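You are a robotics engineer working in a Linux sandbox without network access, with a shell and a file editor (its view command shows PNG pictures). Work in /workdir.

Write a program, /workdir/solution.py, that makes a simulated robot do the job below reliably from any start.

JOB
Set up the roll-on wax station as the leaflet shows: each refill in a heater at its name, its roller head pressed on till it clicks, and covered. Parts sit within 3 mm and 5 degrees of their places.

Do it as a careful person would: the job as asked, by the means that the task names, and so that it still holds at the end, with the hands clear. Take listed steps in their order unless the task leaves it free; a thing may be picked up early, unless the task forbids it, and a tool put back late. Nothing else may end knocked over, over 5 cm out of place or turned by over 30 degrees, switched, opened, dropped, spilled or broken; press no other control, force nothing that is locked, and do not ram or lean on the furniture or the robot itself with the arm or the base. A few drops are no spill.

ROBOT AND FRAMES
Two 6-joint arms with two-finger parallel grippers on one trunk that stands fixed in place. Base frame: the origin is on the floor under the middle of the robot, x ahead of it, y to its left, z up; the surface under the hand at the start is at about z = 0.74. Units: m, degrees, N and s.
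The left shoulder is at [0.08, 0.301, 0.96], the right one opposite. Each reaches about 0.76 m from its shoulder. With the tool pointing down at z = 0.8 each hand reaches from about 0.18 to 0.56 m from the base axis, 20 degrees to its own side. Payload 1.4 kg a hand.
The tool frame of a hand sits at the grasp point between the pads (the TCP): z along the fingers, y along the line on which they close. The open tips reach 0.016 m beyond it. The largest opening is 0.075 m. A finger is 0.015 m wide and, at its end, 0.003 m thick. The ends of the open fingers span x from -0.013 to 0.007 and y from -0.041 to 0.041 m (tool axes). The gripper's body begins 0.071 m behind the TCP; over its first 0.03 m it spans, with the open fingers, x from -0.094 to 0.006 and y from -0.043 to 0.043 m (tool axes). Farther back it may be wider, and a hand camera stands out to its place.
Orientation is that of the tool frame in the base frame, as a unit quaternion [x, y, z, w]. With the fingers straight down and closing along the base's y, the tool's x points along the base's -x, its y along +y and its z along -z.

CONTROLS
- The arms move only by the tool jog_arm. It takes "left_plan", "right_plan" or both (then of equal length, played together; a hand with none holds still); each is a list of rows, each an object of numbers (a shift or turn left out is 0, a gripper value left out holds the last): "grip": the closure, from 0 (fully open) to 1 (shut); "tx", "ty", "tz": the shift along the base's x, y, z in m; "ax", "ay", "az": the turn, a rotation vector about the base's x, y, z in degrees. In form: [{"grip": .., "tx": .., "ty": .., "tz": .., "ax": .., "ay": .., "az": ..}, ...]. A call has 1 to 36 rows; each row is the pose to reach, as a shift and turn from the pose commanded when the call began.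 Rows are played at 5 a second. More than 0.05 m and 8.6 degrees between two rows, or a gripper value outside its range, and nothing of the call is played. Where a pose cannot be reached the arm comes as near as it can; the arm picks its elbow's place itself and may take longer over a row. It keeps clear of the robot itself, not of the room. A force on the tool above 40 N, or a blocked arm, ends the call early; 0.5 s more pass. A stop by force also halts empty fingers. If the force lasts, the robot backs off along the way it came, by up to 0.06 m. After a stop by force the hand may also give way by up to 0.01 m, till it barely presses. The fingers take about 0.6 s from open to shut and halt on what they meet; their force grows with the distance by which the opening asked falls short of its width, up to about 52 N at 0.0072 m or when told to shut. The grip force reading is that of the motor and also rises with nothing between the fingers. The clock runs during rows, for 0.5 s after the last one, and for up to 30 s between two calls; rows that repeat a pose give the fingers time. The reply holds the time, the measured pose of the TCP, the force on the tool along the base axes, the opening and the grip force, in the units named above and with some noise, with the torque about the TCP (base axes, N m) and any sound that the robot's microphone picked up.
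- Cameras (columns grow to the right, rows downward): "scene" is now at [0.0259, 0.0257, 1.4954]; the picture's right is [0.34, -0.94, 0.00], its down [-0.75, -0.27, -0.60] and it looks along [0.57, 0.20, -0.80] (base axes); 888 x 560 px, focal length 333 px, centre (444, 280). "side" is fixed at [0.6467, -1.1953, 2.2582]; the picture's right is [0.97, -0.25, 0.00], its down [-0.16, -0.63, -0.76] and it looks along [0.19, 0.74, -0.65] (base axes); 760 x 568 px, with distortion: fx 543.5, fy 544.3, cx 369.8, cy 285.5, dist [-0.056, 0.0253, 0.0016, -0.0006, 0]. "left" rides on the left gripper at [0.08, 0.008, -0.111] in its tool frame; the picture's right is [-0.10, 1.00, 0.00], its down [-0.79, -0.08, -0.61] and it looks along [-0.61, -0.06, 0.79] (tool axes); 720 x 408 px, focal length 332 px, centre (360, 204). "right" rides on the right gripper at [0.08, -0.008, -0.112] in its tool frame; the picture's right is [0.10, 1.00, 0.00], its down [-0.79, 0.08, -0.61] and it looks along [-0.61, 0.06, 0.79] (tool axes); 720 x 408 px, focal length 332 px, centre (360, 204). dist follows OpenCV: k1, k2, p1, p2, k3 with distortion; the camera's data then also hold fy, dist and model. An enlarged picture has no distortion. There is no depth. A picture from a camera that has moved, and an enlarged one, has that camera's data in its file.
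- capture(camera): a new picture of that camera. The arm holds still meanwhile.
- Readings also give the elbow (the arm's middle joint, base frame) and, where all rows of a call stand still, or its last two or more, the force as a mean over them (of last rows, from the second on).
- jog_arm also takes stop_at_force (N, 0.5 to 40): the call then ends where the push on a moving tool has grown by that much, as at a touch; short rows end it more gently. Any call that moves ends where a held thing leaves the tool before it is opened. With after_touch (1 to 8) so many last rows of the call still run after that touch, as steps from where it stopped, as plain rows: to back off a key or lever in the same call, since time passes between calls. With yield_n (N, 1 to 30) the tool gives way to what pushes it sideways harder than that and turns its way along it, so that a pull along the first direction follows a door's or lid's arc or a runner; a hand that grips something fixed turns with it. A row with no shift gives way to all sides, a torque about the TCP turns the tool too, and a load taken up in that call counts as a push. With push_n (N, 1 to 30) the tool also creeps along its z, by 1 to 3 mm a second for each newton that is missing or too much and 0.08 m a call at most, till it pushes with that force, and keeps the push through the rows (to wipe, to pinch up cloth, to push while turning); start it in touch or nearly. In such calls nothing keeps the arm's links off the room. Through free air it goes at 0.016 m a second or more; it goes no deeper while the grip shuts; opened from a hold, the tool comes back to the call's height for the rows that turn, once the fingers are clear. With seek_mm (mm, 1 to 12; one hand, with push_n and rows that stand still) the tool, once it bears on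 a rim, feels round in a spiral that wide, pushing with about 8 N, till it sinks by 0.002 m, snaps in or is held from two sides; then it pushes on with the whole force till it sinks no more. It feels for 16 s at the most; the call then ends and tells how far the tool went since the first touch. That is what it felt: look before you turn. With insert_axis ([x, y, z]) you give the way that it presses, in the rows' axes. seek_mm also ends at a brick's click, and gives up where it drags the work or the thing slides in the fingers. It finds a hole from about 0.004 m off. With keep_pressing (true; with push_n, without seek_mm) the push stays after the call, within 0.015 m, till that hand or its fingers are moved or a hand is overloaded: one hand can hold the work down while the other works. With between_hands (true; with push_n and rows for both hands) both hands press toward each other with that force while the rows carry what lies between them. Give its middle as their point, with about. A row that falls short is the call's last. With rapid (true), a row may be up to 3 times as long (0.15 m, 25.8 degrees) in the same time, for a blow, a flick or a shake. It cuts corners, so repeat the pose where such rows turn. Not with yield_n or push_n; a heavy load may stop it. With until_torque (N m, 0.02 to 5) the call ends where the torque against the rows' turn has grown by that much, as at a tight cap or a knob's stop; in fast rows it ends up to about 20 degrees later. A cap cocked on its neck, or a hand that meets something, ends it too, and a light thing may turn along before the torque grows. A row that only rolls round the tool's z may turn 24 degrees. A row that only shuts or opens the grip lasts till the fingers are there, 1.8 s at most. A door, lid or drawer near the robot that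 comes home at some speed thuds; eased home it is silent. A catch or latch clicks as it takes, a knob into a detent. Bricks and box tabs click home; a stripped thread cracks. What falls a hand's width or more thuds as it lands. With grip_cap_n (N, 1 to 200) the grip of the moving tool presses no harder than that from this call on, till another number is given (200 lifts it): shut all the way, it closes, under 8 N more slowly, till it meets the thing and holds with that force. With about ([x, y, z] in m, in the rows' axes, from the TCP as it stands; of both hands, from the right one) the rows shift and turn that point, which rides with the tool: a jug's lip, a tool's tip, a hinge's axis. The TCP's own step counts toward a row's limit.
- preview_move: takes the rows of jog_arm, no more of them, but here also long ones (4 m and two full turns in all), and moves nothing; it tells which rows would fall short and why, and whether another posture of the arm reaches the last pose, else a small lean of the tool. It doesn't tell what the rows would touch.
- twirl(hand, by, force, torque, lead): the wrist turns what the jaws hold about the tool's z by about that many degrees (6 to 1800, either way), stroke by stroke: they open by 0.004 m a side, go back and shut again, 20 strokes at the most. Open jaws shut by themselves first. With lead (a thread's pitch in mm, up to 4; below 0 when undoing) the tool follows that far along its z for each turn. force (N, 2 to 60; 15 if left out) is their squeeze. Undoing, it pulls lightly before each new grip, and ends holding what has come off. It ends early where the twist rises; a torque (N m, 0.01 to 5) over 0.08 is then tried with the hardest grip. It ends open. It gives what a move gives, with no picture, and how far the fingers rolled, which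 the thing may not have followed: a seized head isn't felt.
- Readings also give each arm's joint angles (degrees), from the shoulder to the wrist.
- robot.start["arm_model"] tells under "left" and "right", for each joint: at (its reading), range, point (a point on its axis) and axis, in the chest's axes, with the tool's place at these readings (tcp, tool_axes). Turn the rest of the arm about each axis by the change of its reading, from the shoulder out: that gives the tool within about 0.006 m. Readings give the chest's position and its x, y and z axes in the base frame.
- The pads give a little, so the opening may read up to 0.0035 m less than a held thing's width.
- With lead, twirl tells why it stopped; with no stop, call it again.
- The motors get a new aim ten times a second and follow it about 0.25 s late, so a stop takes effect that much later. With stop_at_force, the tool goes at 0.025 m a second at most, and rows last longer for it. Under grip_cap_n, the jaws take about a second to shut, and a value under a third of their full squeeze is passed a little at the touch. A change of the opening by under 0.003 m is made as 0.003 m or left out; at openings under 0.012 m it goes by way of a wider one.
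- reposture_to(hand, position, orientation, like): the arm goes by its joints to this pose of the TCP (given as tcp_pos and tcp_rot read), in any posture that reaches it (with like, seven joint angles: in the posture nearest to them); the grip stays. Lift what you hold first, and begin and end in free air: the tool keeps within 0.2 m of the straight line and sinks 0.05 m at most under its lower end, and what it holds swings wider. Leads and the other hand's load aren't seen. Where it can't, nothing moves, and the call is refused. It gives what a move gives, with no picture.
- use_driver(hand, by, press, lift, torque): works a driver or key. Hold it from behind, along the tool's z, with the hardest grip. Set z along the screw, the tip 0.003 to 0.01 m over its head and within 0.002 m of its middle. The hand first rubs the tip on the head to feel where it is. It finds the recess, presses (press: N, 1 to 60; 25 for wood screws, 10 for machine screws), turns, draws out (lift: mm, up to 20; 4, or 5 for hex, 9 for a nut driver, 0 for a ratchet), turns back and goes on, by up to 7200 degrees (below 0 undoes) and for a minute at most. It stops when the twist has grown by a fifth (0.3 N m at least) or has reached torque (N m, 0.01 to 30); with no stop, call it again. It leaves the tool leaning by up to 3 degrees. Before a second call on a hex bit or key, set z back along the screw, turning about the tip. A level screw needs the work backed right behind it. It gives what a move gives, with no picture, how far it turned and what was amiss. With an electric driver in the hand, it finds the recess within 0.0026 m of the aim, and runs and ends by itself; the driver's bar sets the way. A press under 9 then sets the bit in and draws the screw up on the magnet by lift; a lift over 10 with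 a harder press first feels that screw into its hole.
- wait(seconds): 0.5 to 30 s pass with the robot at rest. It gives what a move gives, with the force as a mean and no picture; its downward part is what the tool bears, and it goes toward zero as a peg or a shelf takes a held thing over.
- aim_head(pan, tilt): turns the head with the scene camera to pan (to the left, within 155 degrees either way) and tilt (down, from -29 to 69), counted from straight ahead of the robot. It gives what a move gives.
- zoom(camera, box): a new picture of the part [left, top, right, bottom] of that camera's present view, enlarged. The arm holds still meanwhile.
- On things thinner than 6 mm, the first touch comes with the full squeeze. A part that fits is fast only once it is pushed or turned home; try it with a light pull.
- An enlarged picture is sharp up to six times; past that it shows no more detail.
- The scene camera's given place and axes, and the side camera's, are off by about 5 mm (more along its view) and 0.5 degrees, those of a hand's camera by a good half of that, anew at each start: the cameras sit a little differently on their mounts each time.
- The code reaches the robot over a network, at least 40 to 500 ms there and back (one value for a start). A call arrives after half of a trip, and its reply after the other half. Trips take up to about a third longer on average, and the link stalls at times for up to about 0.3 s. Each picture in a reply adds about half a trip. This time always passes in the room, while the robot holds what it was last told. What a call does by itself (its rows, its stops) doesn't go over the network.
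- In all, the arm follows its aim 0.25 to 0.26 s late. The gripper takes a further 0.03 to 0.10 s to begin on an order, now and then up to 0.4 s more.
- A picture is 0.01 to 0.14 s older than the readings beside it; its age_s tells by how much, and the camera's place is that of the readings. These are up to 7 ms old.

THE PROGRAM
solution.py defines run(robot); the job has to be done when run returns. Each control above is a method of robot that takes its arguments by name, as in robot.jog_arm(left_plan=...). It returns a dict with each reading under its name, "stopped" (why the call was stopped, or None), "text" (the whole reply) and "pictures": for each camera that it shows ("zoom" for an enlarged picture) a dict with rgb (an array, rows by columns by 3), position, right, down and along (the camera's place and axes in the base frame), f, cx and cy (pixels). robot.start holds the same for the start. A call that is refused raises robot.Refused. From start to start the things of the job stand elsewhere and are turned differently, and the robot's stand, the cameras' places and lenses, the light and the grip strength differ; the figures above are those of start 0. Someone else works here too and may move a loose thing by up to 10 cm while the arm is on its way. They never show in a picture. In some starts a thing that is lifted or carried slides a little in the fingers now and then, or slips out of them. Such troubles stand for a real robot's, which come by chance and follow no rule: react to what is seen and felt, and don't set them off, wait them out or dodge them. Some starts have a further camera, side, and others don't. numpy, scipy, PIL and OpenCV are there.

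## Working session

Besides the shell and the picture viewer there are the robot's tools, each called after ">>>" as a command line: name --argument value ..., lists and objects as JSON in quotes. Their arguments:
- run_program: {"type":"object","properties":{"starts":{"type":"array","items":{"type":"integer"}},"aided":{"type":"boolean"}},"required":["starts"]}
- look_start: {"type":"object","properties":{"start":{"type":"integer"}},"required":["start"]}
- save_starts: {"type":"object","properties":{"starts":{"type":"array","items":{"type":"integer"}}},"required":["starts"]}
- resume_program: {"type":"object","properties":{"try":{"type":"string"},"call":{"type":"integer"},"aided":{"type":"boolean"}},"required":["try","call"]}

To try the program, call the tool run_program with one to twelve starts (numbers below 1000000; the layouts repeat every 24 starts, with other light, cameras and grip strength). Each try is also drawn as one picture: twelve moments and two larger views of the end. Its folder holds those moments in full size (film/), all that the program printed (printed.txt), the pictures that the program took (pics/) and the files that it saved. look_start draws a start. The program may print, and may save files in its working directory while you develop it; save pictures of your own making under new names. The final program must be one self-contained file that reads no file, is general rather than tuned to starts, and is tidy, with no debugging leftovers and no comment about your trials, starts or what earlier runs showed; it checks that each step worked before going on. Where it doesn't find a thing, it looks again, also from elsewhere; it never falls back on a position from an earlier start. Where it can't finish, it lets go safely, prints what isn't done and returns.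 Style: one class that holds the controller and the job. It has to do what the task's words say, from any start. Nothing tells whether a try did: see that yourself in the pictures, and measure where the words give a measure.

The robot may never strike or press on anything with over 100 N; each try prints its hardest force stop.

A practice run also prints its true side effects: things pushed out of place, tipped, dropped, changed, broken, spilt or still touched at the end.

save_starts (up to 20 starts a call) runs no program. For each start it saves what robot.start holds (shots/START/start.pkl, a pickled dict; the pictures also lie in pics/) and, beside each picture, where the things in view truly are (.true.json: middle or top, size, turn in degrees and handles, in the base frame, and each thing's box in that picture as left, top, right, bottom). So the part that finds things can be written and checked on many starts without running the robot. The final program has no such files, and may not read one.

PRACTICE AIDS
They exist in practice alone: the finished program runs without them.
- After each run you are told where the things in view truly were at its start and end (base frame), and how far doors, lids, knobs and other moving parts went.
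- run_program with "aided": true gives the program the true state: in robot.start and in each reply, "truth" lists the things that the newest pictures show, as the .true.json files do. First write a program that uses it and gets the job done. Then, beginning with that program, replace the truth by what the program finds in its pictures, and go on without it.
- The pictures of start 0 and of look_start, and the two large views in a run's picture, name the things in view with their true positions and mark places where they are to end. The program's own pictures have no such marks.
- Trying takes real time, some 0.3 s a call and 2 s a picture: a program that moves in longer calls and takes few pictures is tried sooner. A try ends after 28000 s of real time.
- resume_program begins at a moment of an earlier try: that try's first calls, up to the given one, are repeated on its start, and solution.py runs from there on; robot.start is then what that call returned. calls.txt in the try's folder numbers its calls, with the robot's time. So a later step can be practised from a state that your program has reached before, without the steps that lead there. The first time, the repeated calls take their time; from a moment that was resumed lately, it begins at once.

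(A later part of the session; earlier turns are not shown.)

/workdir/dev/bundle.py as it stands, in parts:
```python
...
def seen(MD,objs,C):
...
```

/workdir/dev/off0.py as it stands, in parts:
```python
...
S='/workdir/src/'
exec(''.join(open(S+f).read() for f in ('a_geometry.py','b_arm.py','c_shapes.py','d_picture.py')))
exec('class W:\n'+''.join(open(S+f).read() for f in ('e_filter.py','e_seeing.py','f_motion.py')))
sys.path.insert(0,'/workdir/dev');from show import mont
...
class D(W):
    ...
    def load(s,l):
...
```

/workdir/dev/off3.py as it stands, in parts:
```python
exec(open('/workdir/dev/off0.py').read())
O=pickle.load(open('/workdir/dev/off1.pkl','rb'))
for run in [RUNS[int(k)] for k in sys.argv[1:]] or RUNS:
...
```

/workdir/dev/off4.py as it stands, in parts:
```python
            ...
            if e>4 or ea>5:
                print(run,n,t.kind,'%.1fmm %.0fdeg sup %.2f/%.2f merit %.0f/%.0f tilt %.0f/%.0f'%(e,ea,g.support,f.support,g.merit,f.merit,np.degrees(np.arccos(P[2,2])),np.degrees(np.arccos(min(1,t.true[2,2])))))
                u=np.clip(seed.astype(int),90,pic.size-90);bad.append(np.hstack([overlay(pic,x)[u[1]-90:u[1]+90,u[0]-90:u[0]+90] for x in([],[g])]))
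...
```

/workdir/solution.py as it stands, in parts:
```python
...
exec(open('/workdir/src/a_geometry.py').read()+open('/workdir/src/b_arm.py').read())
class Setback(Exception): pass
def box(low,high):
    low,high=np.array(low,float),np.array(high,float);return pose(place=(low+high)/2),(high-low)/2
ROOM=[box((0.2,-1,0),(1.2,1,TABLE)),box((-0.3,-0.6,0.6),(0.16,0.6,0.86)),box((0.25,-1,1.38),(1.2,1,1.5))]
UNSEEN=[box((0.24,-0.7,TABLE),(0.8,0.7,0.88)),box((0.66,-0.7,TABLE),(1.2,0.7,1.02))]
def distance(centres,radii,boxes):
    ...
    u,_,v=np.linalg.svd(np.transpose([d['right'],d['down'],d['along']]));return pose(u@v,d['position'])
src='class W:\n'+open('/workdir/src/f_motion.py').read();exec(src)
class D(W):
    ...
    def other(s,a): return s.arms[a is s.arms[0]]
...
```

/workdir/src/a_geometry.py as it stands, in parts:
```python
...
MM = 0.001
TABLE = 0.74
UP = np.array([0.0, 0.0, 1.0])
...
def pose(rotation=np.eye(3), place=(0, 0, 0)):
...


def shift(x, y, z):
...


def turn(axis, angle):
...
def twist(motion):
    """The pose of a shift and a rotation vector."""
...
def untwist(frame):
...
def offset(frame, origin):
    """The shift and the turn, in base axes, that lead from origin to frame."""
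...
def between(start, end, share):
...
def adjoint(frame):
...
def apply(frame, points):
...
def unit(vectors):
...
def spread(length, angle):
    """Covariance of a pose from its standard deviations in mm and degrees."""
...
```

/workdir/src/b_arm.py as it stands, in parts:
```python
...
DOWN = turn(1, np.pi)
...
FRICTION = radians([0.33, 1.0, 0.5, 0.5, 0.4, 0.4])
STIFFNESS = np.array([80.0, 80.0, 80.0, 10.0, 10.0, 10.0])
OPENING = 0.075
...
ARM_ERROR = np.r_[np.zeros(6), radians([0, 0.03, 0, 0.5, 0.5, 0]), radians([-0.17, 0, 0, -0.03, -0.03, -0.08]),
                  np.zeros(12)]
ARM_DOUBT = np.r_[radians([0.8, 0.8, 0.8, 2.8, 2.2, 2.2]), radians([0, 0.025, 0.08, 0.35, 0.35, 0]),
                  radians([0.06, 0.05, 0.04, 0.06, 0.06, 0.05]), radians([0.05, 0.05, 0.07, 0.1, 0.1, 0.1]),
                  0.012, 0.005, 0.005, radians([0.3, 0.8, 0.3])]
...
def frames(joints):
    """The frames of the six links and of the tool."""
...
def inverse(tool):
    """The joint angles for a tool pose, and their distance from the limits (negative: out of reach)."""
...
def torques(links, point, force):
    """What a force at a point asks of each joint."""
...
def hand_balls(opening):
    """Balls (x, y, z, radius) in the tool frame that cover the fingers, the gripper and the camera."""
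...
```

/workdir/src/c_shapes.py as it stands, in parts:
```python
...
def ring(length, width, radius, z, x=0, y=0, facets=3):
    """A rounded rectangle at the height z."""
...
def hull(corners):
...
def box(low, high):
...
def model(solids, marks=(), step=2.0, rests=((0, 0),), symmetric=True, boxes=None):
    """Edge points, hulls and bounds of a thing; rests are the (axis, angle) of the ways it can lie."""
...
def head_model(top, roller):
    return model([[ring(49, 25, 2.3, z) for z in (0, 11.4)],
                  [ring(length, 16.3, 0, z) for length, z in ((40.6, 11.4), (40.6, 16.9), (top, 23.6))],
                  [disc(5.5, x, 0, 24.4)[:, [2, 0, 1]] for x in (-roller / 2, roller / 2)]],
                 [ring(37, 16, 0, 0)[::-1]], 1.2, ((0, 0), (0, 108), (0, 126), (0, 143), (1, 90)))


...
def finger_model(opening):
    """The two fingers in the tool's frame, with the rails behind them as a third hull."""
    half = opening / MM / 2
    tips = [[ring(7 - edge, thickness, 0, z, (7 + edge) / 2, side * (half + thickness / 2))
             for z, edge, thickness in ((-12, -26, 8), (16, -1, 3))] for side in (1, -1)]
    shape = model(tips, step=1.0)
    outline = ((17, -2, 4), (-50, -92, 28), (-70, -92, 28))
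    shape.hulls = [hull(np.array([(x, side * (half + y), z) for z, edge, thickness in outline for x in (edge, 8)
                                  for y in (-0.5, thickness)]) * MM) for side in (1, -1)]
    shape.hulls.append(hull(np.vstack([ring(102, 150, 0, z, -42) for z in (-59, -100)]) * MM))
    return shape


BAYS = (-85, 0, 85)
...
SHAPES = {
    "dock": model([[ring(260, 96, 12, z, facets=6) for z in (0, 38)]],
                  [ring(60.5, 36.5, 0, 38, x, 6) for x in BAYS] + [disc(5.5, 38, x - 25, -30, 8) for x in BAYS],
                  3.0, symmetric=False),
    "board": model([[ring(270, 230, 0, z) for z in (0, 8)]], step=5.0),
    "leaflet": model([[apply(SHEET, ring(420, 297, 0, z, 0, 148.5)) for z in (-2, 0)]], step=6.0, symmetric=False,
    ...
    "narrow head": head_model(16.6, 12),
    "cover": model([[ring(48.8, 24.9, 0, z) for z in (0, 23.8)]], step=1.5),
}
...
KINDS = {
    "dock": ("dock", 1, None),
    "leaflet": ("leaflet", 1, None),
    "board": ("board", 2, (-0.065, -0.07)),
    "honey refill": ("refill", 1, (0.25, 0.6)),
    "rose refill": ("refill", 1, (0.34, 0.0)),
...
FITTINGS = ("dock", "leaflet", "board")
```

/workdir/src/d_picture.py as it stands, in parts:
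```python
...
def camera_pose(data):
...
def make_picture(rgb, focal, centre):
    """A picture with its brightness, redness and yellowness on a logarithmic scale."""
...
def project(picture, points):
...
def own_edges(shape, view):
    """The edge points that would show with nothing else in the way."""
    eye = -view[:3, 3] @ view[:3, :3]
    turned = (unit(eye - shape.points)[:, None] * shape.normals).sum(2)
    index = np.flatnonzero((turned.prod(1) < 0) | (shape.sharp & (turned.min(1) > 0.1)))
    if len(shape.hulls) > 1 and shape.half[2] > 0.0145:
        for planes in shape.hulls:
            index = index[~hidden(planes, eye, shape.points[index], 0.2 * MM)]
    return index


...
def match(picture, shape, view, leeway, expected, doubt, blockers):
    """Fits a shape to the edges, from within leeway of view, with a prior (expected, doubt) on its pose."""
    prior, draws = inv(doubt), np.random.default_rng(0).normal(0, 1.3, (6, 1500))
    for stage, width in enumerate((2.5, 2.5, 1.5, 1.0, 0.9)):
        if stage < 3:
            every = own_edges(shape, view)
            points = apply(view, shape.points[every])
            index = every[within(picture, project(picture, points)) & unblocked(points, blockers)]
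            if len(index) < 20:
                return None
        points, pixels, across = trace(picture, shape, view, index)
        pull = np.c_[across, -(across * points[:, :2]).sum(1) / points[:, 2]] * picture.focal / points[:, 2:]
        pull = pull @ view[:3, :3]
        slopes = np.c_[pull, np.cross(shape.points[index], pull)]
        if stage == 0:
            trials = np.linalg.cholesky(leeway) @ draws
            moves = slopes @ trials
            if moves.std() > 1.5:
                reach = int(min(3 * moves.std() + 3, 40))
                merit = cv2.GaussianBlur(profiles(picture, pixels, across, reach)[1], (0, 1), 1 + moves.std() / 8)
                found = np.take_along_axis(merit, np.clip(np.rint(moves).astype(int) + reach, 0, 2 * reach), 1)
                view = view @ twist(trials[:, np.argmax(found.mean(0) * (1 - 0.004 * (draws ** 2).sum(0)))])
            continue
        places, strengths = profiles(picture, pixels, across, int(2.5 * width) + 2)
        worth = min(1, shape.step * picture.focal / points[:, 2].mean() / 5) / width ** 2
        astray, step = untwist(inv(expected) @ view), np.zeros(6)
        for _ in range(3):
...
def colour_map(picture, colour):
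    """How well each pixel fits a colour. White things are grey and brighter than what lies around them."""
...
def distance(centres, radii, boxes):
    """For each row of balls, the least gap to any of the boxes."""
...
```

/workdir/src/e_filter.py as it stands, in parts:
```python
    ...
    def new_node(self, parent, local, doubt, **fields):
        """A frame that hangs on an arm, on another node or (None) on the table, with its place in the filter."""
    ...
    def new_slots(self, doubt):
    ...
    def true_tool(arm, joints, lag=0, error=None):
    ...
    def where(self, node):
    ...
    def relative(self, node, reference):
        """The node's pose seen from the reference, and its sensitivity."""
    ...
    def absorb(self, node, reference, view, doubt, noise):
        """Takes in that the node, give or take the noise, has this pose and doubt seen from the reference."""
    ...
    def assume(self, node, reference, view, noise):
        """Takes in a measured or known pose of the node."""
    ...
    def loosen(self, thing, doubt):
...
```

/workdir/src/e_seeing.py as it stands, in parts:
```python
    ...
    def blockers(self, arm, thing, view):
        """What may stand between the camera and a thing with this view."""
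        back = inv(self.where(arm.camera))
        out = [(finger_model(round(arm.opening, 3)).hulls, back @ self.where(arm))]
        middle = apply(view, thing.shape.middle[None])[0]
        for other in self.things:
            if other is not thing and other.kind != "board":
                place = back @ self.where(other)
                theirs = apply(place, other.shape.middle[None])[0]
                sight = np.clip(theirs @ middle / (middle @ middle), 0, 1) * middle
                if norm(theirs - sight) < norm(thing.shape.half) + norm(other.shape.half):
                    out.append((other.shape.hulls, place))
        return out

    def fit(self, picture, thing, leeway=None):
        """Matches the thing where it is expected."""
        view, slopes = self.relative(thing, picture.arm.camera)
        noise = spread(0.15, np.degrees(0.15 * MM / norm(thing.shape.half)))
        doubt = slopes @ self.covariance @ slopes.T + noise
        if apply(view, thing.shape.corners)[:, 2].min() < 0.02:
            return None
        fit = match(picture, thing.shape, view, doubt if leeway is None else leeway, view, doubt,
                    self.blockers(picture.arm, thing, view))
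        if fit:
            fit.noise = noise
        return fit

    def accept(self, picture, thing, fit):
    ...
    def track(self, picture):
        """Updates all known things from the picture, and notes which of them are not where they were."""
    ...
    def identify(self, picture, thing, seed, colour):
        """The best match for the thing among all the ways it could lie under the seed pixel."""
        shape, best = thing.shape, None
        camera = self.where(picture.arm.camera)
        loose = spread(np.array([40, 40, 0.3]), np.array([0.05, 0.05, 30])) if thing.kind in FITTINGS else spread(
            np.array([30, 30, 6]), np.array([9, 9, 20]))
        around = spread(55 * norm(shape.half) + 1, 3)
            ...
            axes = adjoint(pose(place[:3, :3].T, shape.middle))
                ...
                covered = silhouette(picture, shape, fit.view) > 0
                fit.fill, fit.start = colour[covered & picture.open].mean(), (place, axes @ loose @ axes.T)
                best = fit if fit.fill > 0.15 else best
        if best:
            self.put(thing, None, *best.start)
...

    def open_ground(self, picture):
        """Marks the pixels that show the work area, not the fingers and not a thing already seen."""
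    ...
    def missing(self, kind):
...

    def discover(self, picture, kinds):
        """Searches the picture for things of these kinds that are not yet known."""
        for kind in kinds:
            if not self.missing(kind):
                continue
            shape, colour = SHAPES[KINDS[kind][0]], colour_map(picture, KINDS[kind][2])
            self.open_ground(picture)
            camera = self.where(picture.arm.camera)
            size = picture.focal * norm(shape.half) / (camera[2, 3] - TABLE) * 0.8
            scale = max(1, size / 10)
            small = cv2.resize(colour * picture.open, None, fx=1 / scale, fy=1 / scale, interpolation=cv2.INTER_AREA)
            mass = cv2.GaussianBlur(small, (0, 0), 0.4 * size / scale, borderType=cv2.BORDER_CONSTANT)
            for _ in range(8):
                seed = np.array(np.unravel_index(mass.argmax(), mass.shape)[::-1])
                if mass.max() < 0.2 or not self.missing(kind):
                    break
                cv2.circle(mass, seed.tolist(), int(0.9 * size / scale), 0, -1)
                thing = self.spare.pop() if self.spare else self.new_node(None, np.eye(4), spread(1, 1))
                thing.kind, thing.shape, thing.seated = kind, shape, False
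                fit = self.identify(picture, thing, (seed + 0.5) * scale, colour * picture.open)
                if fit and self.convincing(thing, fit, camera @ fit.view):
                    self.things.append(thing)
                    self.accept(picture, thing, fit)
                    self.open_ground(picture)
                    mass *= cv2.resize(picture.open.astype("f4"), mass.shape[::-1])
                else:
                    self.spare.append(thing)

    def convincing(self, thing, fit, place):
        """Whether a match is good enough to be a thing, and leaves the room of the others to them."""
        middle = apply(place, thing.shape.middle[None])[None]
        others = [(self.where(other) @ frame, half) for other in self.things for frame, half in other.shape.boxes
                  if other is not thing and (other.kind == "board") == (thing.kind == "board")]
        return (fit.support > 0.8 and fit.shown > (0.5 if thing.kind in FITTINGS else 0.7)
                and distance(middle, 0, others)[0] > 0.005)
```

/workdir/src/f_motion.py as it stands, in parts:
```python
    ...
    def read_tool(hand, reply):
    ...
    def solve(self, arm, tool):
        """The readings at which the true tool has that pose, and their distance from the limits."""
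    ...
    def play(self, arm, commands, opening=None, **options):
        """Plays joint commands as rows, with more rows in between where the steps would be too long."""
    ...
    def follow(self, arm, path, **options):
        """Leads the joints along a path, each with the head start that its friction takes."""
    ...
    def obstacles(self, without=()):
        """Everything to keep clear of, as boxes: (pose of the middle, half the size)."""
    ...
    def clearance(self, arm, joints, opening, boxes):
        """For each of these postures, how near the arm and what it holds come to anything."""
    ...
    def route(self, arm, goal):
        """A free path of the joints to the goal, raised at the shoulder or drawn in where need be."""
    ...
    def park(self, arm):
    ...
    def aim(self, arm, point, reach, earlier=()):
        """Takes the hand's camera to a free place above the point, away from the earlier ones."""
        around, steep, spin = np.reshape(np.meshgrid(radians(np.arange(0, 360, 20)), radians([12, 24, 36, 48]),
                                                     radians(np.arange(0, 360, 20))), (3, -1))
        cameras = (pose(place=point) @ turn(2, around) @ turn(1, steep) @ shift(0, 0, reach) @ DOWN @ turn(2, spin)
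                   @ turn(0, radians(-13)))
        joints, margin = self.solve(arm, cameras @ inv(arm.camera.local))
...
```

```bash
cd /workdir/src
python3 - <<'E'
s=open('c_shapes.py').read()
s=s.replace('''    return model([[ring(49, 25, 2.3, z) for z in (0, 11.4)],
''','''    return model([[ring(48.6, 24.6, 2.3, z) for z in (0, 8.2)], [ring(49.2, 25.1, 2.3, z) for z in (8.2, 11.4)],
''')
s=s.replace('''[[ring(48.8, 24.9, 0, z) for z in (0, 23.8)]], step=1.5)''','''[[ring(49, 25, 2.6, z) for z in (0, 23.7)]], step=1.5)''')
s=s.replace('''    tips = [[ring(7 - edge, thickness, 0, z, (7 + edge) / 2, side * (half + thickness / 2))
             for z, edge, thickness in ((-12, -26, 8), (16, -1, 3))] for side in (1, -1)]
    shape = model(tips, step=1.0)
''','''    shape = model([[ring(5.9 - edge, thickness, 0, z, (5.9 + edge) / 2, side * (half + thickness / 2))
                    for z, edge, thickness in ((-11.6, -26.4, 7.5), (14.3, -3.5, 2.8))] for side in (1, -1)], step=1.0)
    real = shape.points[:, 2] > -11.5 * MM
    shape.points, shape.tangents, shape.normals = shape.points[real], shape.tangents[real], shape.normals[real]
    shape.sharp = np.zeros(real.sum(), bool)
''')
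s=s.replace('''    shape.hulls = [hull(np.array([(x, side * (half + y), z) for z, edge, thickness in outline for x in (edge, 8)
                                  for y in (-0.5, thickness)]) * MM) for side in (1, -1)]
    shape.hulls.append(hull(np.vstack([ring(102, 150, 0, z, -42) for z in (-59, -100)]) * MM))
    return shape
''','''    shape.hulls = []
    shape.screens = [hull(np.array([(x, side * (half + y), z) for z, edge, thickness in outline for x in (edge, 7)
                                    for y in (0, thickness)]) * MM) for side in (1, -1)]
    shape.screens.append(hull(np.vstack([ring(102, 150, 0, z, -42) for z in (-59, -100)]) * MM))
    return shape
''').replace("((17, -2, 4), (-50","((15, -4, 3.5), (-50")
s=s.replace('with the rails behind them as a third hull."""','and the hulls behind which they and their rails hide things."""')
s=s.rstrip()+'''

# How each part is handled (mm): the heights where the pads may go, the squeeze (N), the seat's height on the
# thing below, how far it slides in, how far above the seat it may be let go, the opening that it has to find,
# and whether it goes into that opening (1) or is the opening (-1).
HANDLING = {
    "sleeve": Record(zones=(84, 50, 16), squeeze=25, seat=12, depth=26, drop=2, mouth=(60.5, 36.5), sense=1),
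    "refill": Record(zones=(102, 60), squeeze=25, seat=4, depth=96, drop=10, mouth=(50.2, 26.2), sense=1),
    "head": Record(zones=(7,), squeeze=30, seat=111.8, depth=7, drop=0, mouth=(37, 16), sense=-1),
    "cover": Record(zones=(10,), squeeze=10, seat=11.4, depth=12, drop=1, mouth=(41.5, 17.3), sense=-1),
}
STACKS = (("sleeve", "honey refill", "wide head", "cover"), ("sleeve", "rose refill", "medium head", "cover"),
          ("sleeve", "aloe refill", "narrow head", "cover"))
ROOM = [box((0.2, -1, 0), (1.2, 1, TABLE)), box((-0.3, -0.6, 0.6), (0.16, 0.6, 0.86)),
        box((0.25, -1, 1.38), (1.2, 1, 1.5))]
UNSEEN = [box((0.24, -0.7, TABLE), (0.8, 0.7, 0.88)), box((0.66, -0.7, TABLE), (1.2, 0.7, 1.02))]


def handling(kind):
    return HANDLING[kind.split()[-1]]


@lru_cache(16)
def grasps(kind):
    """Tool poses in the part's frame, their widths, and for each the grasp that is its twin by a half turn."""
    zones, tilts = np.array(handling(kind).zones) * MM, radians(np.arange(-180, 180, 5))
    quarter, zone, tilt = np.reshape(np.meshgrid(np.arange(4), zones, tilts, indexing="ij"), (3, -1))
    tools = shift(0, 0, zone) @ turn(2, quarter * np.pi / 2) @ turn(1, -tilt) @ DOWN @ shift(-MM, 0, -0.009)
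    widths = 2 * SHAPES[KINDS[kind][0]].half[1 - quarter.astype(int) % 2]
    return Record(tools=tools, widths=widths, twins=np.roll(np.arange(len(tools)), len(tools) // 2))


'''
open('c_shapes.py','w').write(s)
s=open('d_picture.py').read()
s=s.replace('''    if len(shape.hulls) > 1 and shape.half[2] > 0.0145:''','''    if len(shape.hulls) > 1:''')
s=s.replace('''    prior, draws = inv(doubt), np.random.default_rng(0).normal(0, 1.3, (6, 1500))
    for stage, width in enumerate((2.5, 2.5, 1.5, 1.0, 0.9)):''','''    prior, draws = inv(doubt), np.random.default_rng(0).normal(0, 1.3, (6, 1500))
    grain = max(1, 0.3 * MM * picture.focal / apply(view, shape.middle[None])[0, 2])
    for stage, width in enumerate(grain * np.array([2.5, 2.5, 1.5, 1.0, 0.9])):''')
s=s.replace('''                reach = int(min(3 * moves.std() + 3, 40))''','''                reach = int(min(3 * moves.std() + 3, 40 * grain))''')
s+='''class Setback(Exception):
    """A step went otherwise than planned, and has to be looked at anew."""


'''
open('d_picture.py','w').write(s)
s=open('e_seeing.py').read()
s=s.replace("3)).hulls,","3)).screens,")
s=s.replace('''        noise = spread(0.15, np.degrees(0.15 * MM / norm(thing.shape.half)))
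''','''        size, sight = norm(thing.shape.half), view[:3, 3] @ view[:3, :3] + thing.shape.middle
        axes = adjoint(pose(place=thing.shape.middle))
        noise = axes @ spread(0.15, np.degrees(0.2 * MM / size)) @ axes.T
        noise[:3, :3] += np.outer(sight, sight) * (0.15 * MM / size) ** 2
''')
s=s.replace('''                fit.fill, fit.start = colour[covered & picture.open].mean(), (place, axes @ loose @ axes.T)
                best = fit if fit.fill > 0.15 else best
''','''                fit.start = place, axes @ loose @ axes.T
                best = fit if colour[covered].sum() > 0.15 * covered.sum() * fit.shown else best
''')
a=s.index('    def discover(');b=s.index('    def convincing(')
s=s[:a]+'''    def discover(self, picture, kinds):
        """Searches the picture for things of these kinds that are not yet known."""
        for kind in filter(self.missing, kinds):
            shape, colour = SHAPES[KINDS[kind][0]], colour_map(picture, KINDS[kind][2])
            self.open_ground(picture)
            camera = self.where(picture.arm.camera)
            size = picture.focal * norm(shape.half) / (camera[2, 3] - TABLE) * 0.8
            scale = max(1, size / 10)
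            small = cv2.resize(colour * picture.open, None, fx=1 / scale, fy=1 / scale, interpolation=cv2.INTER_AREA)
            mass = cv2.GaussianBlur(small, (0, 0), 0.4 * size / scale, borderType=cv2.BORDER_CONSTANT)
            for _ in range(8):
                seed = np.array(np.unravel_index(mass.argmax(), mass.shape)[::-1])
                if mass.max() < 0.2 or not self.missing(kind):
                    break
                cv2.circle(mass, seed.tolist(), int(0.9 * size / scale), 0, -1)
                thing = self.spare.pop() if self.spare else self.new_node(None, np.eye(4), spread(1, 1))
                thing.kind, thing.shape, thing.seated = kind, shape, False
                shot, fit = picture, self.identify(picture, thing, (seed + 0.5) * scale, colour * picture.open)
                if fit and fit.support > 0.7 and fit.shown > 0.55 and kind not in FITTINGS:
                    shot, fit = self.close_up(picture.arm, thing, picture.missed)
                elif kind not in FITTINGS:
                    fit = None
                if fit and self.convincing(thing, fit, camera @ fit.view):
                    self.things.append(thing)
                    self.accept(shot, thing, fit)
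                    picture.seen.append(thing)
                    self.open_ground(picture)
                    mass *= cv2.resize(picture.open.astype("f4"), mass.shape[::-1])
                else:
                    self.spare.append(thing)

    def close_up(self, arm, thing, missed):
        """Identifies the thing anew in an enlarged picture."""
        shot = self.photograph(arm, thing)
        shot.missed = missed
        self.open_ground(shot)
        seed = project(shot, apply(inv(self.where(arm.camera)) @ thing.local, thing.shape.middle[None]))[0]
        return shot, self.identify(shot, thing, seed, colour_map(shot, KINDS[thing.kind][2]) * shot.open)

    def convincing(self, thing, fit, place):
        """Whether a match is good enough to be a thing, and leaves the room of the others to them."""
        middle = apply(place, thing.shape.middle[None])[None]
        others = [(self.where(other) @ frame, half) for other in self.things for frame, half in other.shape.boxes
                  if (other.kind == "board") == (thing.kind == "board")]
        support, shown = {"dock": (0.88, 0.75), "leaflet": (0.8, 0.4), "board": (0.8, 0.5)}.get(thing.kind, (0.78, 0.7))
        return fit.support > support and fit.shown > shown and distance(middle, 0, others)[0] > 0.005

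    def forget(self, thing):
        self.things.remove(thing)
        self.spare.append(thing)

    def find(self, kind):
        return [thing for thing in self.things if thing.kind == kind]

    def calibrate_mount(self, arm):
        """Finds where the camera sits on the hand, from the fingertips in its first picture."""
        fingers = self.new_node(arm, np.eye(4), spread(0.6, 0.05), shape=finger_model(round(arm.opening, 3)))
        view, slopes = self.relative(fingers, arm.camera)
        doubt = slopes @ self.covariance @ slopes.T + spread(0.1, 0.01)
        fit = match(arm.lens, fingers.shape, view, doubt, view, doubt, [])
        if fit and fit.support > 0.8:
            self.absorb(fingers, arm.camera, fit.view, fit.doubt, spread(0.1, 0.01))

    def meet_dock(self, arm):
        """Looks for the dock afresh. Both arms' first sight of it sets their readings right."""
        known, earlier, point = self.find("dock"), [], np.array([0.5, 0, TABLE])
        for attempt in range(8):
            if not self.aim(arm, point + [0.03 * (attempt % 3 - 1), 0, 0], 0.45, earlier):
                continue
            earlier.append(self.where(arm.camera)[:3, 3])
            picture = self.photograph(arm)
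            others, self.things = self.things, []
            self.discover(picture, ["dock"])
            found, self.things = self.things, others + self.things
            if found:
                if known:
                    self.assume(found[0], known[0], np.eye(4), spread(0.05, 0.02))
                    self.forget(found[0])
                return self.track(picture)
        raise Setback("the dock is not to be seen")

    def survey(self):
        """Looks over the table until everything is found."""
        for arm in self.arms:
            self.calibrate_mount(arm)
            self.park(arm)
        for arm in self.arms:
            self.discover(self.meet_dock(arm), FITTINGS)
            earlier = []
            for point, reach in (((0.76, 0.03, 0.82), 0.62), ((0.5, 0.3 * arm.side, TABLE), 0.42),
                                 ((0.42, 0.3 * arm.side, TABLE), 0.36)):
                if (reach < 0.5 or self.missing("leaflet")) and self.aim(arm, point, reach, earlier):
                    earlier.append(self.where(arm.camera)[:3, 3])
                    self.discover(self.track(self.photograph(arm)), KINDS if reach < 0.5 else FITTINGS)
            self.park(arm)
        self.search(KINDS)
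        self.surveyed = not self.missing("leaflet")

    def search(self, kinds, near=None):
        """Looks from ever new places until these things are found, first around a point if one is given."""
        points = [(0.4, 0.2), (0.58, 0.3), (0.4, 0.42), (0.55, 0.12), (0.4, -0.2), (0.55, -0.35), (0.38, -0.42),
                  (0.38, 0), (0.62, -0.1), (0.6, 0.48), (0.45, -0.55)]
        if near is None:
            family = [self.where(thing)[:2, 3] for thing in self.things
                      if any(self.missing(kind) and kind.split()[-1] in thing.kind for kind in kinds)]
            near = np.mean(family or [(0.5, 0)], 0)
        points = [near[:2]] * 2 + sorted(points, key=lambda point: norm(point - near[:2])) * 2
        earlier = []
        for point in points:
            if not any(map(self.missing, kinds)):
                break
            arm = self.arms[int(point[1] < -0.02)]
            self.park(self.other(arm))
            if any(self.aim(arm, (*point, TABLE + 0.02), reach, earlier) for reach in (0.34, 0.42)):
                earlier.append(self.where(arm.camera)[:3, 3])
                self.discover(self.track(self.photograph(arm)), kinds)

'''
open('e_seeing.py','w').write(s)
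s=open('f_motion.py').read()
s=s.replace("@ turn(0, radians(-13)))","@ turn(0, radians(-16)))").replace("radians([12, 24, 36, 48])","radians([12, 24, 36, 48, 58])")
s+='''    def glide(self, arm, tools, step=0.012, **options):
        """Moves the true tool in straight lines through these poses."""
        path, last = [], self.true_tool(arm, arm.joints)
        for tool in tools:
            motion = offset(tool, last)
            count = int(max(norm(motion[:3]), norm(motion[3:]) * 0.2) / step) + 1
            path.append(between(last, tool, np.arange(1, count + 1) / count))
            last = tool
        joints, margin = self.solve(arm, np.concatenate(path))
        if margin.min() < 0:
            raise Setback(f"the {arm.name} arm does not reach")
        return self.follow(arm, joints, **options)

    def settle(self, arm, tool, tolerance, point=(0, 0, 0)):
        """Works off what friction has left of the way, till the point of the tool is within the tolerance."""
        for _ in range(4):
            miss = apply(tool, np.array([point])) - apply(self.where(arm), np.array([point]))
            if (abs(miss) < np.array(tolerance) * MM).all():
                break
            wanted = self.solve(arm, tool)[0]
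            error, lag = wanted - arm.joints, arm.command - arm.joints
            push = np.where(error * lag > 0, np.maximum(abs(lag), FRICTION), FRICTION)
            self.play(arm, [np.where(abs(error) > radians(0.12), wanted + np.sign(error) * push, arm.command)])

    def grip(self, arm, opening, squeeze=200):
        return self.play(arm, [arm.command] * 2, opening=opening, grip_cap_n=squeeze)

'''
open('f_motion.py','w').write(s)
E
cat > g_plan.py <<'E'
    # Planning

    def rate(self, arm, part, places, boxes, lift=0.05, usable=True):
        """The cost of each grasp of the part at each of these places; infinite where it cannot be made."""
        holds = grasps(part.kind)
        tools = places[:, None] @ holds.tools
        cost = np.full(tools.shape[:2], np.inf)
        place, grasp = np.nonzero((tools[..., 2, 2] < 0.1) & (abs(tools[..., 2, 1]) < 0.4) & usable)
        tools = tools[place, grasp]
        joints, margin = self.solve(arm, np.array([tools, shift(0, 0, lift) @ tools]))
        margin, lowest = margin.min(0), apply(tools, hand_balls(0)[:, :3])[..., 2] - hand_balls(0)[:, 3]
        possible = (margin > radians(4)) & (lowest.min(1) > TABLE)
        for width in np.unique(holds.widths):
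            some = possible & (holds.widths[grasp] == width)
            for first in range(0, some.sum(), 200):
                chunk = np.flatnonzero(some)[first:first + 200]
                gap = self.clearance(arm, joints[0, chunk], min(width + 0.014, OPENING), boxes)
                tilt = np.arccos(-tools[chunk, 2, 2].clip(-1, 1))
                value = (0.4 * tilt ** 2 + np.maximum(1 - margin[chunk] / radians(15), 0) + 0.1 * joints[0, chunk, 4] ** 2
                         + 1.5 * np.maximum(1 - gap / 0.01, 0) ** 2 + 2 * abs(tools[chunk, 2, 1]))
                cost[place[chunk], grasp[chunk]] = np.where(gap > 0, value, np.inf)
        return cost

    def free_spots(self, part):
        """Level places amid the boards and the dock where the part can be set down."""
        others = [thing for thing in self.things if thing is not part and thing.parent is None]
        grid = np.stack(np.meshgrid(np.arange(0.3, 0.6, 0.01), np.arange(-0.5, 0.5, 0.01), [TABLE]), -1).reshape(-1, 3)
        ground = np.vstack([apply(thing.local, thing.shape.corners) for thing in others
                            if thing.kind in ("board", "dock")])
        outline, radius = hull(ground[:, :2]), norm(part.shape.half[:2])
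        level = (grid[:, :2] @ outline[:, :2].T + outline[:, 2]).max(1) < -0.01
        for board in self.find("board"):
            beyond = (abs(apply(inv(board.local), grid)) - board.shape.half)[:, :2].max(1)
            level &= (abs(beyond) > radius + 0.006) & ((beyond > 0) | (grid[:, 0] < board.local[0, 3] - 0.005))
            grid[beyond < 0, 2] += 2 * board.shape.half[2]
        boxes = [(thing.local @ frame, half) for thing in others if thing.kind != "board"
                 for frame, half in thing.shape.boxes]
        grid = grid[level]
        room = distance(grid[:, None] + 0.01 * UP, 0, boxes)
        merit = np.where(room > radius + 0.02, np.minimum(room, 0.11) - 0.1 * abs(grid[:, 1]), -1)
        spots = []
        while len(spots) < 7 and merit.max(initial=-1) > -1:
            spots.append(grid[merit.argmax()])
            merit[norm(grid - spots[-1], axis=1) < 0.08] = -1
        return spots

    def stagings(self, part):
        """Poses in which the part can be let go on the table, and the index of the pose in which each ends."""
        shape, leans = part.shape, [0]
        if "head" in part.kind:
            leans += [-28, -14, 14, 28]
        ways = [(turn(2, yaw) @ turn(0, radians(lean)), -count) for yaw in radians(np.arange(0, 180, 30))
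                for count, lean in enumerate(leans)]
        if self.where(part)[2, 2] < 0.7:
            ways += [(turn(2, yaw) @ turn(0, radians(108 if "head" in part.kind else 90)), 0)
                     for yaw in radians(np.arange(0, 360, 45))]
        places = [pose(place=spot) @ shift(0, 0, -apply(way, shape.corners - shape.middle)[:, 2].min()) @ way
                  @ pose(place=-shape.middle) for spot in self.free_spots(part) for way, _ in ways]
        return np.reshape(places, (-1, 4, 4)), np.arange(len(places)) + np.resize([end for _, end in ways], len(places))

    def plan(self, parts, seat):
        """The best next step that brings one of the parts to the seat: straight there, or by way of the table."""
        holds, how = grasps(parts[0].kind), handling(parts[0].kind)
        goal = self.where(seat.parent) @ seat.local @ shift(0, 0, how.drop * MM)
        tilt = np.arccos(-holds.tools[:, 2, 2].clip(-1, 1))
        finish = [self.rate(arm, parts[0], goal[None], self.obstacles(parts), how.depth * MM + 0.03)[0]
                  + 1.2 * tilt ** 2 + 0.2 * (holds.widths > holds.widths.min()) for arm in self.arms]
        steps = []
        for part in parts:
            starts = [self.rate(arm, part, self.where(part)[None], self.obstacles([part]))[0]
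                      + part.failures.get(arm.name, 0) for arm in self.arms]
            steps.append(self.cheapest(part, starts, [cost[None] for cost in finish], goal[None], True))
        if min(step.cost for step in steps) > 2.5:
            part = min(parts, key=lambda each: (self.where(each)[2, 2] < 0.7, abs(self.where(each)[1, 3])))
            starts = [self.rate(arm, part, self.where(part)[None], self.obstacles([part]))[0]
                      + part.failures.get(arm.name, 0) for arm in self.arms]
            places, ends = self.stagings(part)
            tables = [self.rate(arm, part, places, self.obstacles([part])) for arm in self.arms]
            onward = finish
            for _ in range(3):
                rest = np.min([(table + np.minimum(cost, cost[holds.twins])).min(1)
                               for table, cost in zip(tables, onward)], 0)[ends]
                putting = [table + rest[:, None] + 1.2 for table in tables]
                onward = [np.minimum(cost, table.min(0, initial=np.inf)) for cost, table in zip(finish, putting)]
            if len(places):
                steps.append(self.cheapest(part, starts, putting, places, False))
        step = min(steps, key=lambda each: each.cost)
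        if not np.isfinite(step.cost):
            raise Setback(f"no grasp brings the {step.part.kind} to its place")
        return step

    def cheapest(self, part, starts, ends, places, final):
        holds = grasps(part.kind)
        total = np.array([[start + end, start + end[:, holds.twins]] for start, end in zip(starts, ends)])
        hand, twin, place, grasp = np.unravel_index(total.argmin(), total.shape)
        return Record(part=part, arm=self.arms[hand], cost=total.min(), index=grasp, grasp=holds.tools[grasp],
                      width=holds.widths[grasp], flip=turn(2, np.pi * twin), place=places[place], final=final)

E
cat > h_job.py <<'E'
    # Handling

    def look(self, arm):
        return self.track(self.photograph(arm))

    def go_above(self, arm, tools, **options):
        """Travels to the first of these poses that can be reached with room to spare."""
        joints, margin = self.solve(arm, np.array(tools))
        gaps = self.clearance(arm, joints, options.get("opening") or arm.opening, self.obstacles())
        for choice in np.flatnonzero((margin > radians(2)) & (gaps > 0.004)):
            path = self.route(arm, joints[choice])
            if path is not None:
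                return self.follow(arm, path, **options)
        raise Setback(f"the {arm.name} arm finds no free way")

    def pick(self, step):
        arm, part = step.arm, step.part
        self.park(self.other(arm))
        tool = self.where(part) @ step.grasp
        back = unit(UP - tool[:3, 2])
        self.go_above(arm, [pose(place=way * far) @ tool for far in (0.07, 0.05, 0.09) for way in (back, UP)],
                      opening=OPENING, grip_cap_n=200)
        self.loosen(part, spread(1.5, 2))
        if part not in self.look(arm).seen:
            raise Setback(f"the {part.kind} is not where it was")
        tool = self.where(part) @ step.grasp
        opening = min(step.width + 0.018, OPENING)
        self.glide(arm, [shift(0, 0, 0.022) @ tool], opening=opening)
        if part in self.look(arm).missed:
            raise Setback(f"the {part.kind} is not where it was")
        tool = self.where(part) @ step.grasp
        self.settle(arm, shift(0, 0, 0.022) @ tool, (2, 2, 8))
        self.glide(arm, [tool], step=0.007)
        self.settle(arm, tool, (2.5, 2.5, 1.5))
        self.grip(arm, 0, handling(part.kind).squeeze)
        if abs(arm.opening + 0.0015 - step.width) > 0.005:
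            raise Setback(f"the fingers did not close on the {part.kind}")
        held = untwist(inv(self.where(arm)) @ self.where(part) @ step.grasp) * [1, 0, 1, 0, 1, 0]
        axes = adjoint(inv(inv(step.grasp)))
        self.put(part, arm, twist(held) @ inv(step.grasp), axes @ spread(np.array([2, 0.6, 2]), np.array([1, 3, 1])) @ axes.T)
        arm.load = part
        self.glide(arm, [shift(0, 0, 0.05) @ self.where(arm)])
        if part not in self.look(arm).seen:
            raise Setback(f"the {part.kind} is not in the hand")

    def let_go(self, arm, parent, doubt):
        part, arm.load = arm.load, None
        self.put(part, parent, inv(self.where(parent)) @ self.where(part), doubt)
        self.grip(arm, min(arm.opening + 0.016, OPENING))

    def set_down(self, step):
        arm, part = step.arm, step.part
        place = step.place @ step.flip
        self.go_above(arm, [shift(0, 0, far) @ place @ inv(part.local) for far in (0.05, 0.035)])
        self.look(arm)
        place = shift(0, 0, -MM) @ place @ inv(part.local)
        self.glide(arm, [shift(0, 0, 0.012) @ place])
        self.glide(arm, [place], step=0.005)
        self.settle(arm, place, (9, 9, 2))
        self.let_go(arm, None, spread(4, 8))
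        self.glide(arm, [shift(0, 0, 0.05) @ self.where(arm)])
        spot = part.local[:3, 3]
        self.forget(part)
        self.discover(self.look(arm), [part.kind])
        self.search([part.kind], spot)

E
cat > i_insert.py <<'E'
    def insert(self, step, seat):
        arm, part, how = step.arm, step.part, handling(step.part.kind)

        def tool(height, lean=(0, 0), aside=0.0):
            """The tool's pose with the part so far above its seat, leaning about one corner of the opening."""
            corner = np.r_[np.sign(lean) * how.mouth / 2 * MM, 0]
            leaning = twist(np.r_[corner, radians([-lean[1], lean[0], 0])]) @ pose(place=-corner)
            inward = -how.sense * aside * MM * np.sign(lean)
            return (self.where(seat.parent) @ seat.local @ shift(*inward, height * MM) @ step.flip
                    @ step.flip @ leaning @ step.flip @ inv(part.local))

        def foot():
            return untwist(inv(self.where(seat.parent) @ seat.local) @ self.where(part) @ step.flip)

        def tell(tag):
            f = foot()
            view, slopes = self.relative(part, seat.parent)
            print("   ", tag, "foot", np.round(f[:3] / MM - [0, 0, how.depth], 1), np.round(np.degrees(f[3:]), 1), "sd",
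                  np.round(np.sqrt(np.diag(slopes @ self.covariance @ slopes.T))[:3] / MM, 1), "lag",
                  np.round(np.degrees(arm.command - arm.joints), 1), self.truth_of(part, seat))

        self.go_above(arm, [tool(how.depth + far) for far in (35, 25)])
        picture = self.look(arm)
        tell("hover")
        toward = apply(inv(self.where(seat.parent) @ seat.local), self.where(arm.camera)[None, :3, 3])[0]
        for attempt in range(4):
            lean = np.sign(toward[:2]) * (5, 8)
            self.glide(arm, [tool(how.depth + 12, lean, 3)])
            self.look(arm)
            self.settle(arm, tool(how.depth + 10, lean, 3), (1.2, 1.2, 5), part.local[:3, 3])
            tell("ready")
            self.glide(arm, [tool(how.depth - 6, lean, 3)], step=0.004)
            tell("landed")
            self.glide_from(arm, [tool(how.depth - 6, lean, aside) for aside in (3, 1, -1, -3, -5)])
            tell("swept")
            self.glide_from(arm, [tool(how.depth - 6 - 4 * share, lean * (1 - share) + 1e-6 * lean, -5 + 5 * share)
                                  for share in np.linspace(0, 1, 7)])
            tell("straight")
            self.look(arm)
            tell("seen")
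            if foot()[2] / MM < how.depth - 3.5:
                break
            self.glide(arm, [tool(how.depth + 12)])
        else:
            raise Setback("not in")
        self.glide(arm, [tool(how.drop - 2)], step=0.008)
        tell("down")
        if "head" in part.kind:
            for force in (5, 10, 15, 20, 25, 30):
                joints = self.solve(arm, tool(0))[0]
                links = frames(joints)
                push = torques(links, (links[-1] @ part.local)[:3, 3], -force * UP) / STIFFNESS
                reply = self.play(arm, [joints + push + np.sign(push) * FRICTION] * 3)
                tell(f"press {force} {reply[arm.name + '_ft_force']} {reply[arm.name + '_torque']} {[k for k in reply if 'sound' in k]} {'click' in reply['text']}")
                if "click" in reply["text"]:
                    print(reply["text"][-300:])
                    break
            self.play(arm, [arm.joints] * 2)
        self.let_go(arm, seat.parent, spread(1, 1))
        self.put(part, seat.parent, seat.local @ step.flip, spread(np.array([1, 1, 4]), 1.5))
        self.glide(arm, [shift(0, 0, 0.04) @ self.where(arm)])
        picture = self.look(arm)
        print("    after", part in picture.seen, np.round(untwist(part.local @ step.flip)[:3] / MM, 1), self.truth_of(part, seat))
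        part.seated = True

    def glide_from(self, arm, tools):
        path = self.solve(arm, np.array(tools))[0]
        lead, commands = np.clip((arm.command - arm.joints) / FRICTION, -1, 1), []
        for last, joints in zip(path, path[1:]):
            lead = np.clip(lead + (joints - last) / radians(0.1), -1, 1)
            commands.append(joints + lead * FRICTION)
        return self.play(arm, commands)

    def run(self):
        self.survey()
        dock = self.find("dock")[0]
        tops = [dock] * 3
        order = sorted(range(3), key=lambda bay: -(dock.local @ shift(BAYS[bay] * MM, 0, 0))[0, 3])
        for layer in range(4):
            for bay in order:
                kind = STACKS[bay][layer]
                spot = (BAYS[bay] * MM, 6 * MM) if layer == 0 else (0, 0)
                seat = Record(parent=tops[bay], local=shift(*spot, handling(kind).seat * MM))
                for _ in range(4):
                    parts = [part for part in self.find(kind) if not part.seated]
                    for part in parts:
                        part.failures = {}
                    step = self.plan(parts, seat)
                    self.pick(step)
                    if step.final:
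                        self.insert(step, seat)
                        tops[bay] = step.part
                        break
                    self.set_down(step)


def run(robot):
    WaxStation(robot).run()
E
cat > e_0class.py <<'E'
class WaxStation:
    """Controller and job."""

    def __init__(self, robot):
        self.robot = robot
        self.covariance = np.zeros((0, 0))
        self.things, self.spare, self.surveyed = [], [], False
        self.arms = [self.new_arm("left", 1), self.new_arm("right", -1)]

    def new_arm(self, name, side):
        start, base = self.robot.start, shift(0.06, 0.3 * side, 0.96)
        tool, data = self.read_tool(name, start), start["pictures"][name]
        joints = inverse(inv(base) @ tool)[0]
        rest = shift(0.2, 0.14 * side, 0.05) @ turn(2, radians(25 * side)) @ turn(1, radians(-15)) @ DOWN
        arm = Record(key=object(), name=name, side=side, base=base, joints=joints, command=joints.copy(),
                     rest=inverse(rest)[0], error=ARM_ERROR.copy(), slots=self.new_slots(np.diag(ARM_DOUBT ** 2)),
                     opening=start[f"{name}_gripper_width"], load=None, mount=inv(tool) @ camera_pose(data), greys=[],
                     lens=make_picture(data["rgb"], data["f"], (data["cx"] - 0.5, data["cy"] - 0.5)))
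        arm.camera = self.new_node(arm, arm.mount, spread(np.array([2, 2, 3]), 0.25))
        return arm

E
cat > ../dev/tail.py <<'E'


# ---- development harness
import pickle, time, traceback, os
np.set_printoptions(precision=2, suppress=True, linewidth=220)
def _kind(n):
    for k in ('dock','sleeve','cover','board'):
        if k in n and 'gift' not in n: return k
    for k in ('wide','medium','narrow'):
        if k in n: return k+' head'
    if 'refill' in n: return n.split()[0]+' refill'
class Dev(WaxStation):
    n=0;truth=[];calls=0;clock=0
    def call(self,control,**k):
        r=super().call(control,**k);self.calls+=1;self.clock=r.get('clock',0);self.truth=r.get('truth') or self.truth
        if r['stopped']: print('  STOP',self.calls,r['stopped'],r['text'][:300])
        snd=[l for l in r['text'].split('\n') if any(w in l for w in('sound','click','thud','short','heard'))]
        if snd: print('  TEXT',self.calls,snd)
        return r
    def photograph(self,arm,thing=None):
        self.flush();p=super().photograph(arm,thing);self.calls+=1;p.n=self.calls;self.last=p;return p
    last=None
    def fit(self,picture,thing,leeway=None):
        f=super().fit(picture,thing,leeway)
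        if f and leeway is None: picture.__dict__.setdefault('tried',[]).append((thing,f))
        return f
    def flush(self):
        p=self.last;self.last=None
        if p is None: return
        im=p.rgb.copy();ok=getattr(p,'fits',[])
        for t,f in [(None,f) for f in ok]+[(t,f) for t,f in getattr(p,'tried',[]) if not any(f is g for g in ok)]:
            for q,e in zip(f.pixels,f.each): cv2.circle(im,(int(q[0]*16),int(q[1]*16)),9,((0,255,0) if t is None else (255,255,0)) if e>.5 else (255,0,0),-1,cv2.LINE_AA,4)
            if t is not None: cv2.putText(im,'%s %.2f %.2f %.1f'%(t.kind[:6],f.support,f.shown,f.surprise),tuple(f.pixels.mean(0).astype(int).tolist()),0,.4,(255,255,0))
        os.makedirs('ov',exist_ok=True);cv2.imwrite('ov/%04d.jpg'%p.n,im[...,::-1])
    def truth_of(self,part,seat):
        T=self.robot.truth_now if hasattr(self.robot,'truth_now') else self.truth
        c=apply(self.where(part),part.shape.middle[None])[0];T=[t for t in T if _kind(t['name'])==part.kind]
        if not T: return ''
        t=min(T,key=lambda t:norm(c-t['centre']));return 'T%s y%.0f t%.0f'%(t['centre'],t['yaw'],t['tilt'])
    def say(self,*a): print('[%d %.0fs cpu%.0f]'%(self.calls,self.clock,time.process_time()),*a,flush=True)
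    def survey(self):
        super().survey();self.say('survey: missing',[k for k in KINDS if self.missing(k)])
        T={(t['name'],tuple(t['centre'])):t for t in self.alltruth}
        for t in self.things:
            c=apply(t.local,t.shape.middle[None])[0];M=[x for x in T.values() if _kind(x['name'])==t.kind]
            if M:
                x=min(M,key=lambda x:norm(c-x['centre']));e=(c-x['centre'])*1000;tl=np.degrees(np.arccos(min(1,t.local[2,2])))
                if norm(e)>9 or abs(tl-x['tilt'])>6: print('   OFF',t.kind,e,'tilt %.0f/%.0f'%(tl,x['tilt']))
    def plan(self,parts,seat):
        s=super().plan(parts,seat);z=s.grasp[:3,2]
        self.say('plan',s.part.kind,np.round(self.where(s.part)[:3,3],2),s.arm.name,'final' if s.final else 'stage %s'%np.round(s.place[:3,3],2),'cost %.1f w%.0f'%(s.cost,s.width*1000),
            'tilt pick %.0f put %.0f'%tuple(np.degrees(np.arccos(-np.clip((P@s.grasp)[2,2],-1,1)))*-np.sign((P@s.grasp)[2,0]) for P in(self.where(s.part),s.place@s.flip)));return s
class Tap:
    def __init__(s,r): s.r=r;s.start=r.start;s.Refused=r.Refused;s.all=list(r.start.get('truth') or []);s.truth_now=[]
    def __getattr__(s,k):
        f=getattr(s.r,k)
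        def g(**a):
            r=f(**a);t=r.get('truth') or [];s.all+=t;s.truth_now=t or s.truth_now;return r
        return g
def run(robot):
    tap=Tap(robot);d=Dev(tap);d.alltruth=tap.all
    try: d.run()
    except Exception: traceback.print_exc(limit=-3,file=__import__('sys').stdout)
    d.flush();d.say('end')
E
cat > ../dev/mk.py <<'E'
import glob,sys
src=''.join(open(f).read() for f in sorted(glob.glob('/workdir/src/*.py')))
open('/workdir/dev/wax.py','w').write(src)
open('/workdir/solution.py','w').write(src+('' if 'final' in sys.argv else open('/workdir/dev/tail.py').read()))
compile(src,'wax','exec');print(src.count('\n'),'lines')
E
cd ..; python3 dev/mk.py
cat > dev/off7.py <<'E'
# planner dry run on true layouts
import sys,pickle,time;sys.path.insert(0,'/workdir/dev')
exec(open('/workdir/solution.py').read())
O=pickle.load(open('/workdir/dev/off1.pkl','rb'))
RUNS=list(O)
for run_ in [RUNS[int(k)] for k in sys.argv[1:]]:
    st=pickle.load(open(f'/workdir/runs/{run_}/log.pkl','rb'))['start'];s=Dev(Record(start=st));s.surveyed=True;print(run_)
    for a in s.arms: a.joints=a.command=a.rest
    for k,nm,P in O[run_]['things']: s.things.append(s.new_node(None,P,spread(.1,.1),kind=_kind(nm),shape=SHAPES[k],seated=False,failures={}))
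    s.things.append(s.new_node(None,shift(.70,0,TABLE)@turn(2,-np.pi/2),spread(.1,.1),kind='leaflet',shape=SHAPES['leaflet']))
    dock=s.find('dock')[0];tops=[dock]*3;order=sorted(range(3),key=lambda bay:-(dock.local@shift(BAYS[bay]*MM,0,0))[0,3])
    for layer in range(4):
        for bay in order:
            kind=STACKS[bay][layer];seat=Record(parent=tops[bay],local=shift(*((BAYS[bay]*MM,6*MM) if layer==0 else (0,0)),handling(kind).seat*MM))
            for _ in range(4):
                parts=[p for p in s.find(kind) if not p.seated]
                try: step=s.plan(parts,seat)
                except Setback as e: print('   FAIL',e);step=Record(part=parts[0],final=True)
                if step.final: step.part.parent,step.part.local,step.part.seated=seat.parent,seat.local,True;tops[bay]=step.part;break
                P=step.place
                if P[2,2]>.7: P=pose(place=[*P[:2,3],apply(P,step.part.shape.corners)[:,2].min()])@turn(2,np.arctan2(P[1,0],P[0,0]))
                step.part.local=P
E
OMP_NUM_THREADS=1 python3 dev/off7.py 0 1
```

```text
1289 lines
009_start1
[0 0s cpu1] plan sleeve [0.51 0.22 0.75] left final cost 2.7 w35 tilt pick 60 put 60
[0 0s cpu1] plan sleeve [0.47 0.34 0.75] left final cost 1.3 w35 tilt pick 45 put 45
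[0 0s cpu3] plan sleeve [0.64 0.28 0.76] left stage [0.51 0.25 0.77] cost 3.2 w59 tilt pick 34 put 20
[0 0s cpu3] plan sleeve [0.51 0.25 0.77] left final cost 1.7 w59 tilt pick -40 put 50
[0 0s cpu4] plan aloe refill [ 0.55 -0.46  0.75] right stage [ 0.49 -0.21  0.74] cost 3.5 w49 tilt pick 20 put 20
[0 0s cpu4] plan aloe refill [ 0.49 -0.21  0.74] right final cost 2.2 w25 tilt pick 50 put 50
[0 0s cpu4] plan rose refill [ 0.55 -0.37  0.75] right final cost 1.2 w25 tilt pick 40 put 40
[0 0s cpu4] plan honey refill [ 0.57 -0.29  0.75] right final cost 1.1 w49 tilt pick 35 put 35
   FAIL no grasp brings the narrow head to its place
   FAIL no grasp brings the medium head to its place
   FAIL no grasp brings the wide head to its place
   FAIL no grasp brings the cover to its place
   FAIL no grasp brings the cover to its place
   FAIL no grasp brings the cover to its place
010_start0
[0 0s cpu11] plan sleeve [0.39 0.27 0.75] left final cost 0.8 w35 tilt pick 35 put 35
[0 0s cpu11] plan sleeve [0.49 0.36 0.75] left final cost 0.2 w35 tilt pick 15 put 15
[0 0s cpu11] plan sleeve [0.58 0.35 0.75] left final cost 0.3 w35 tilt pick 20 put 20
[0 0s cpu12] plan aloe refill [ 0.49 -0.29  0.75] right stage [0.36 0.17 0.74] cost 2.9 w49 tilt pick 30 put 30
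[0 0s cpu12] plan aloe refill [0.36 0.17 0.74] left final cost 1.5 w25 tilt pick 45 put 45
[0 0s cpu12] plan rose refill [ 0.55 -0.21  0.75] right final cost 1.9 w49 tilt pick 50 put 50
[0 0s cpu13] plan honey refill [ 0.5  -0.14  0.75] right final cost 1.1 w49 tilt pick 30 put 30
   FAIL no grasp brings the narrow head to its place
   FAIL no grasp brings the medium head to its place
   FAIL no grasp brings the wide head to its place
   FAIL no grasp brings the cover to its place
   FAIL no grasp brings the cover to its place
   FAIL no grasp brings the cover to its place
```

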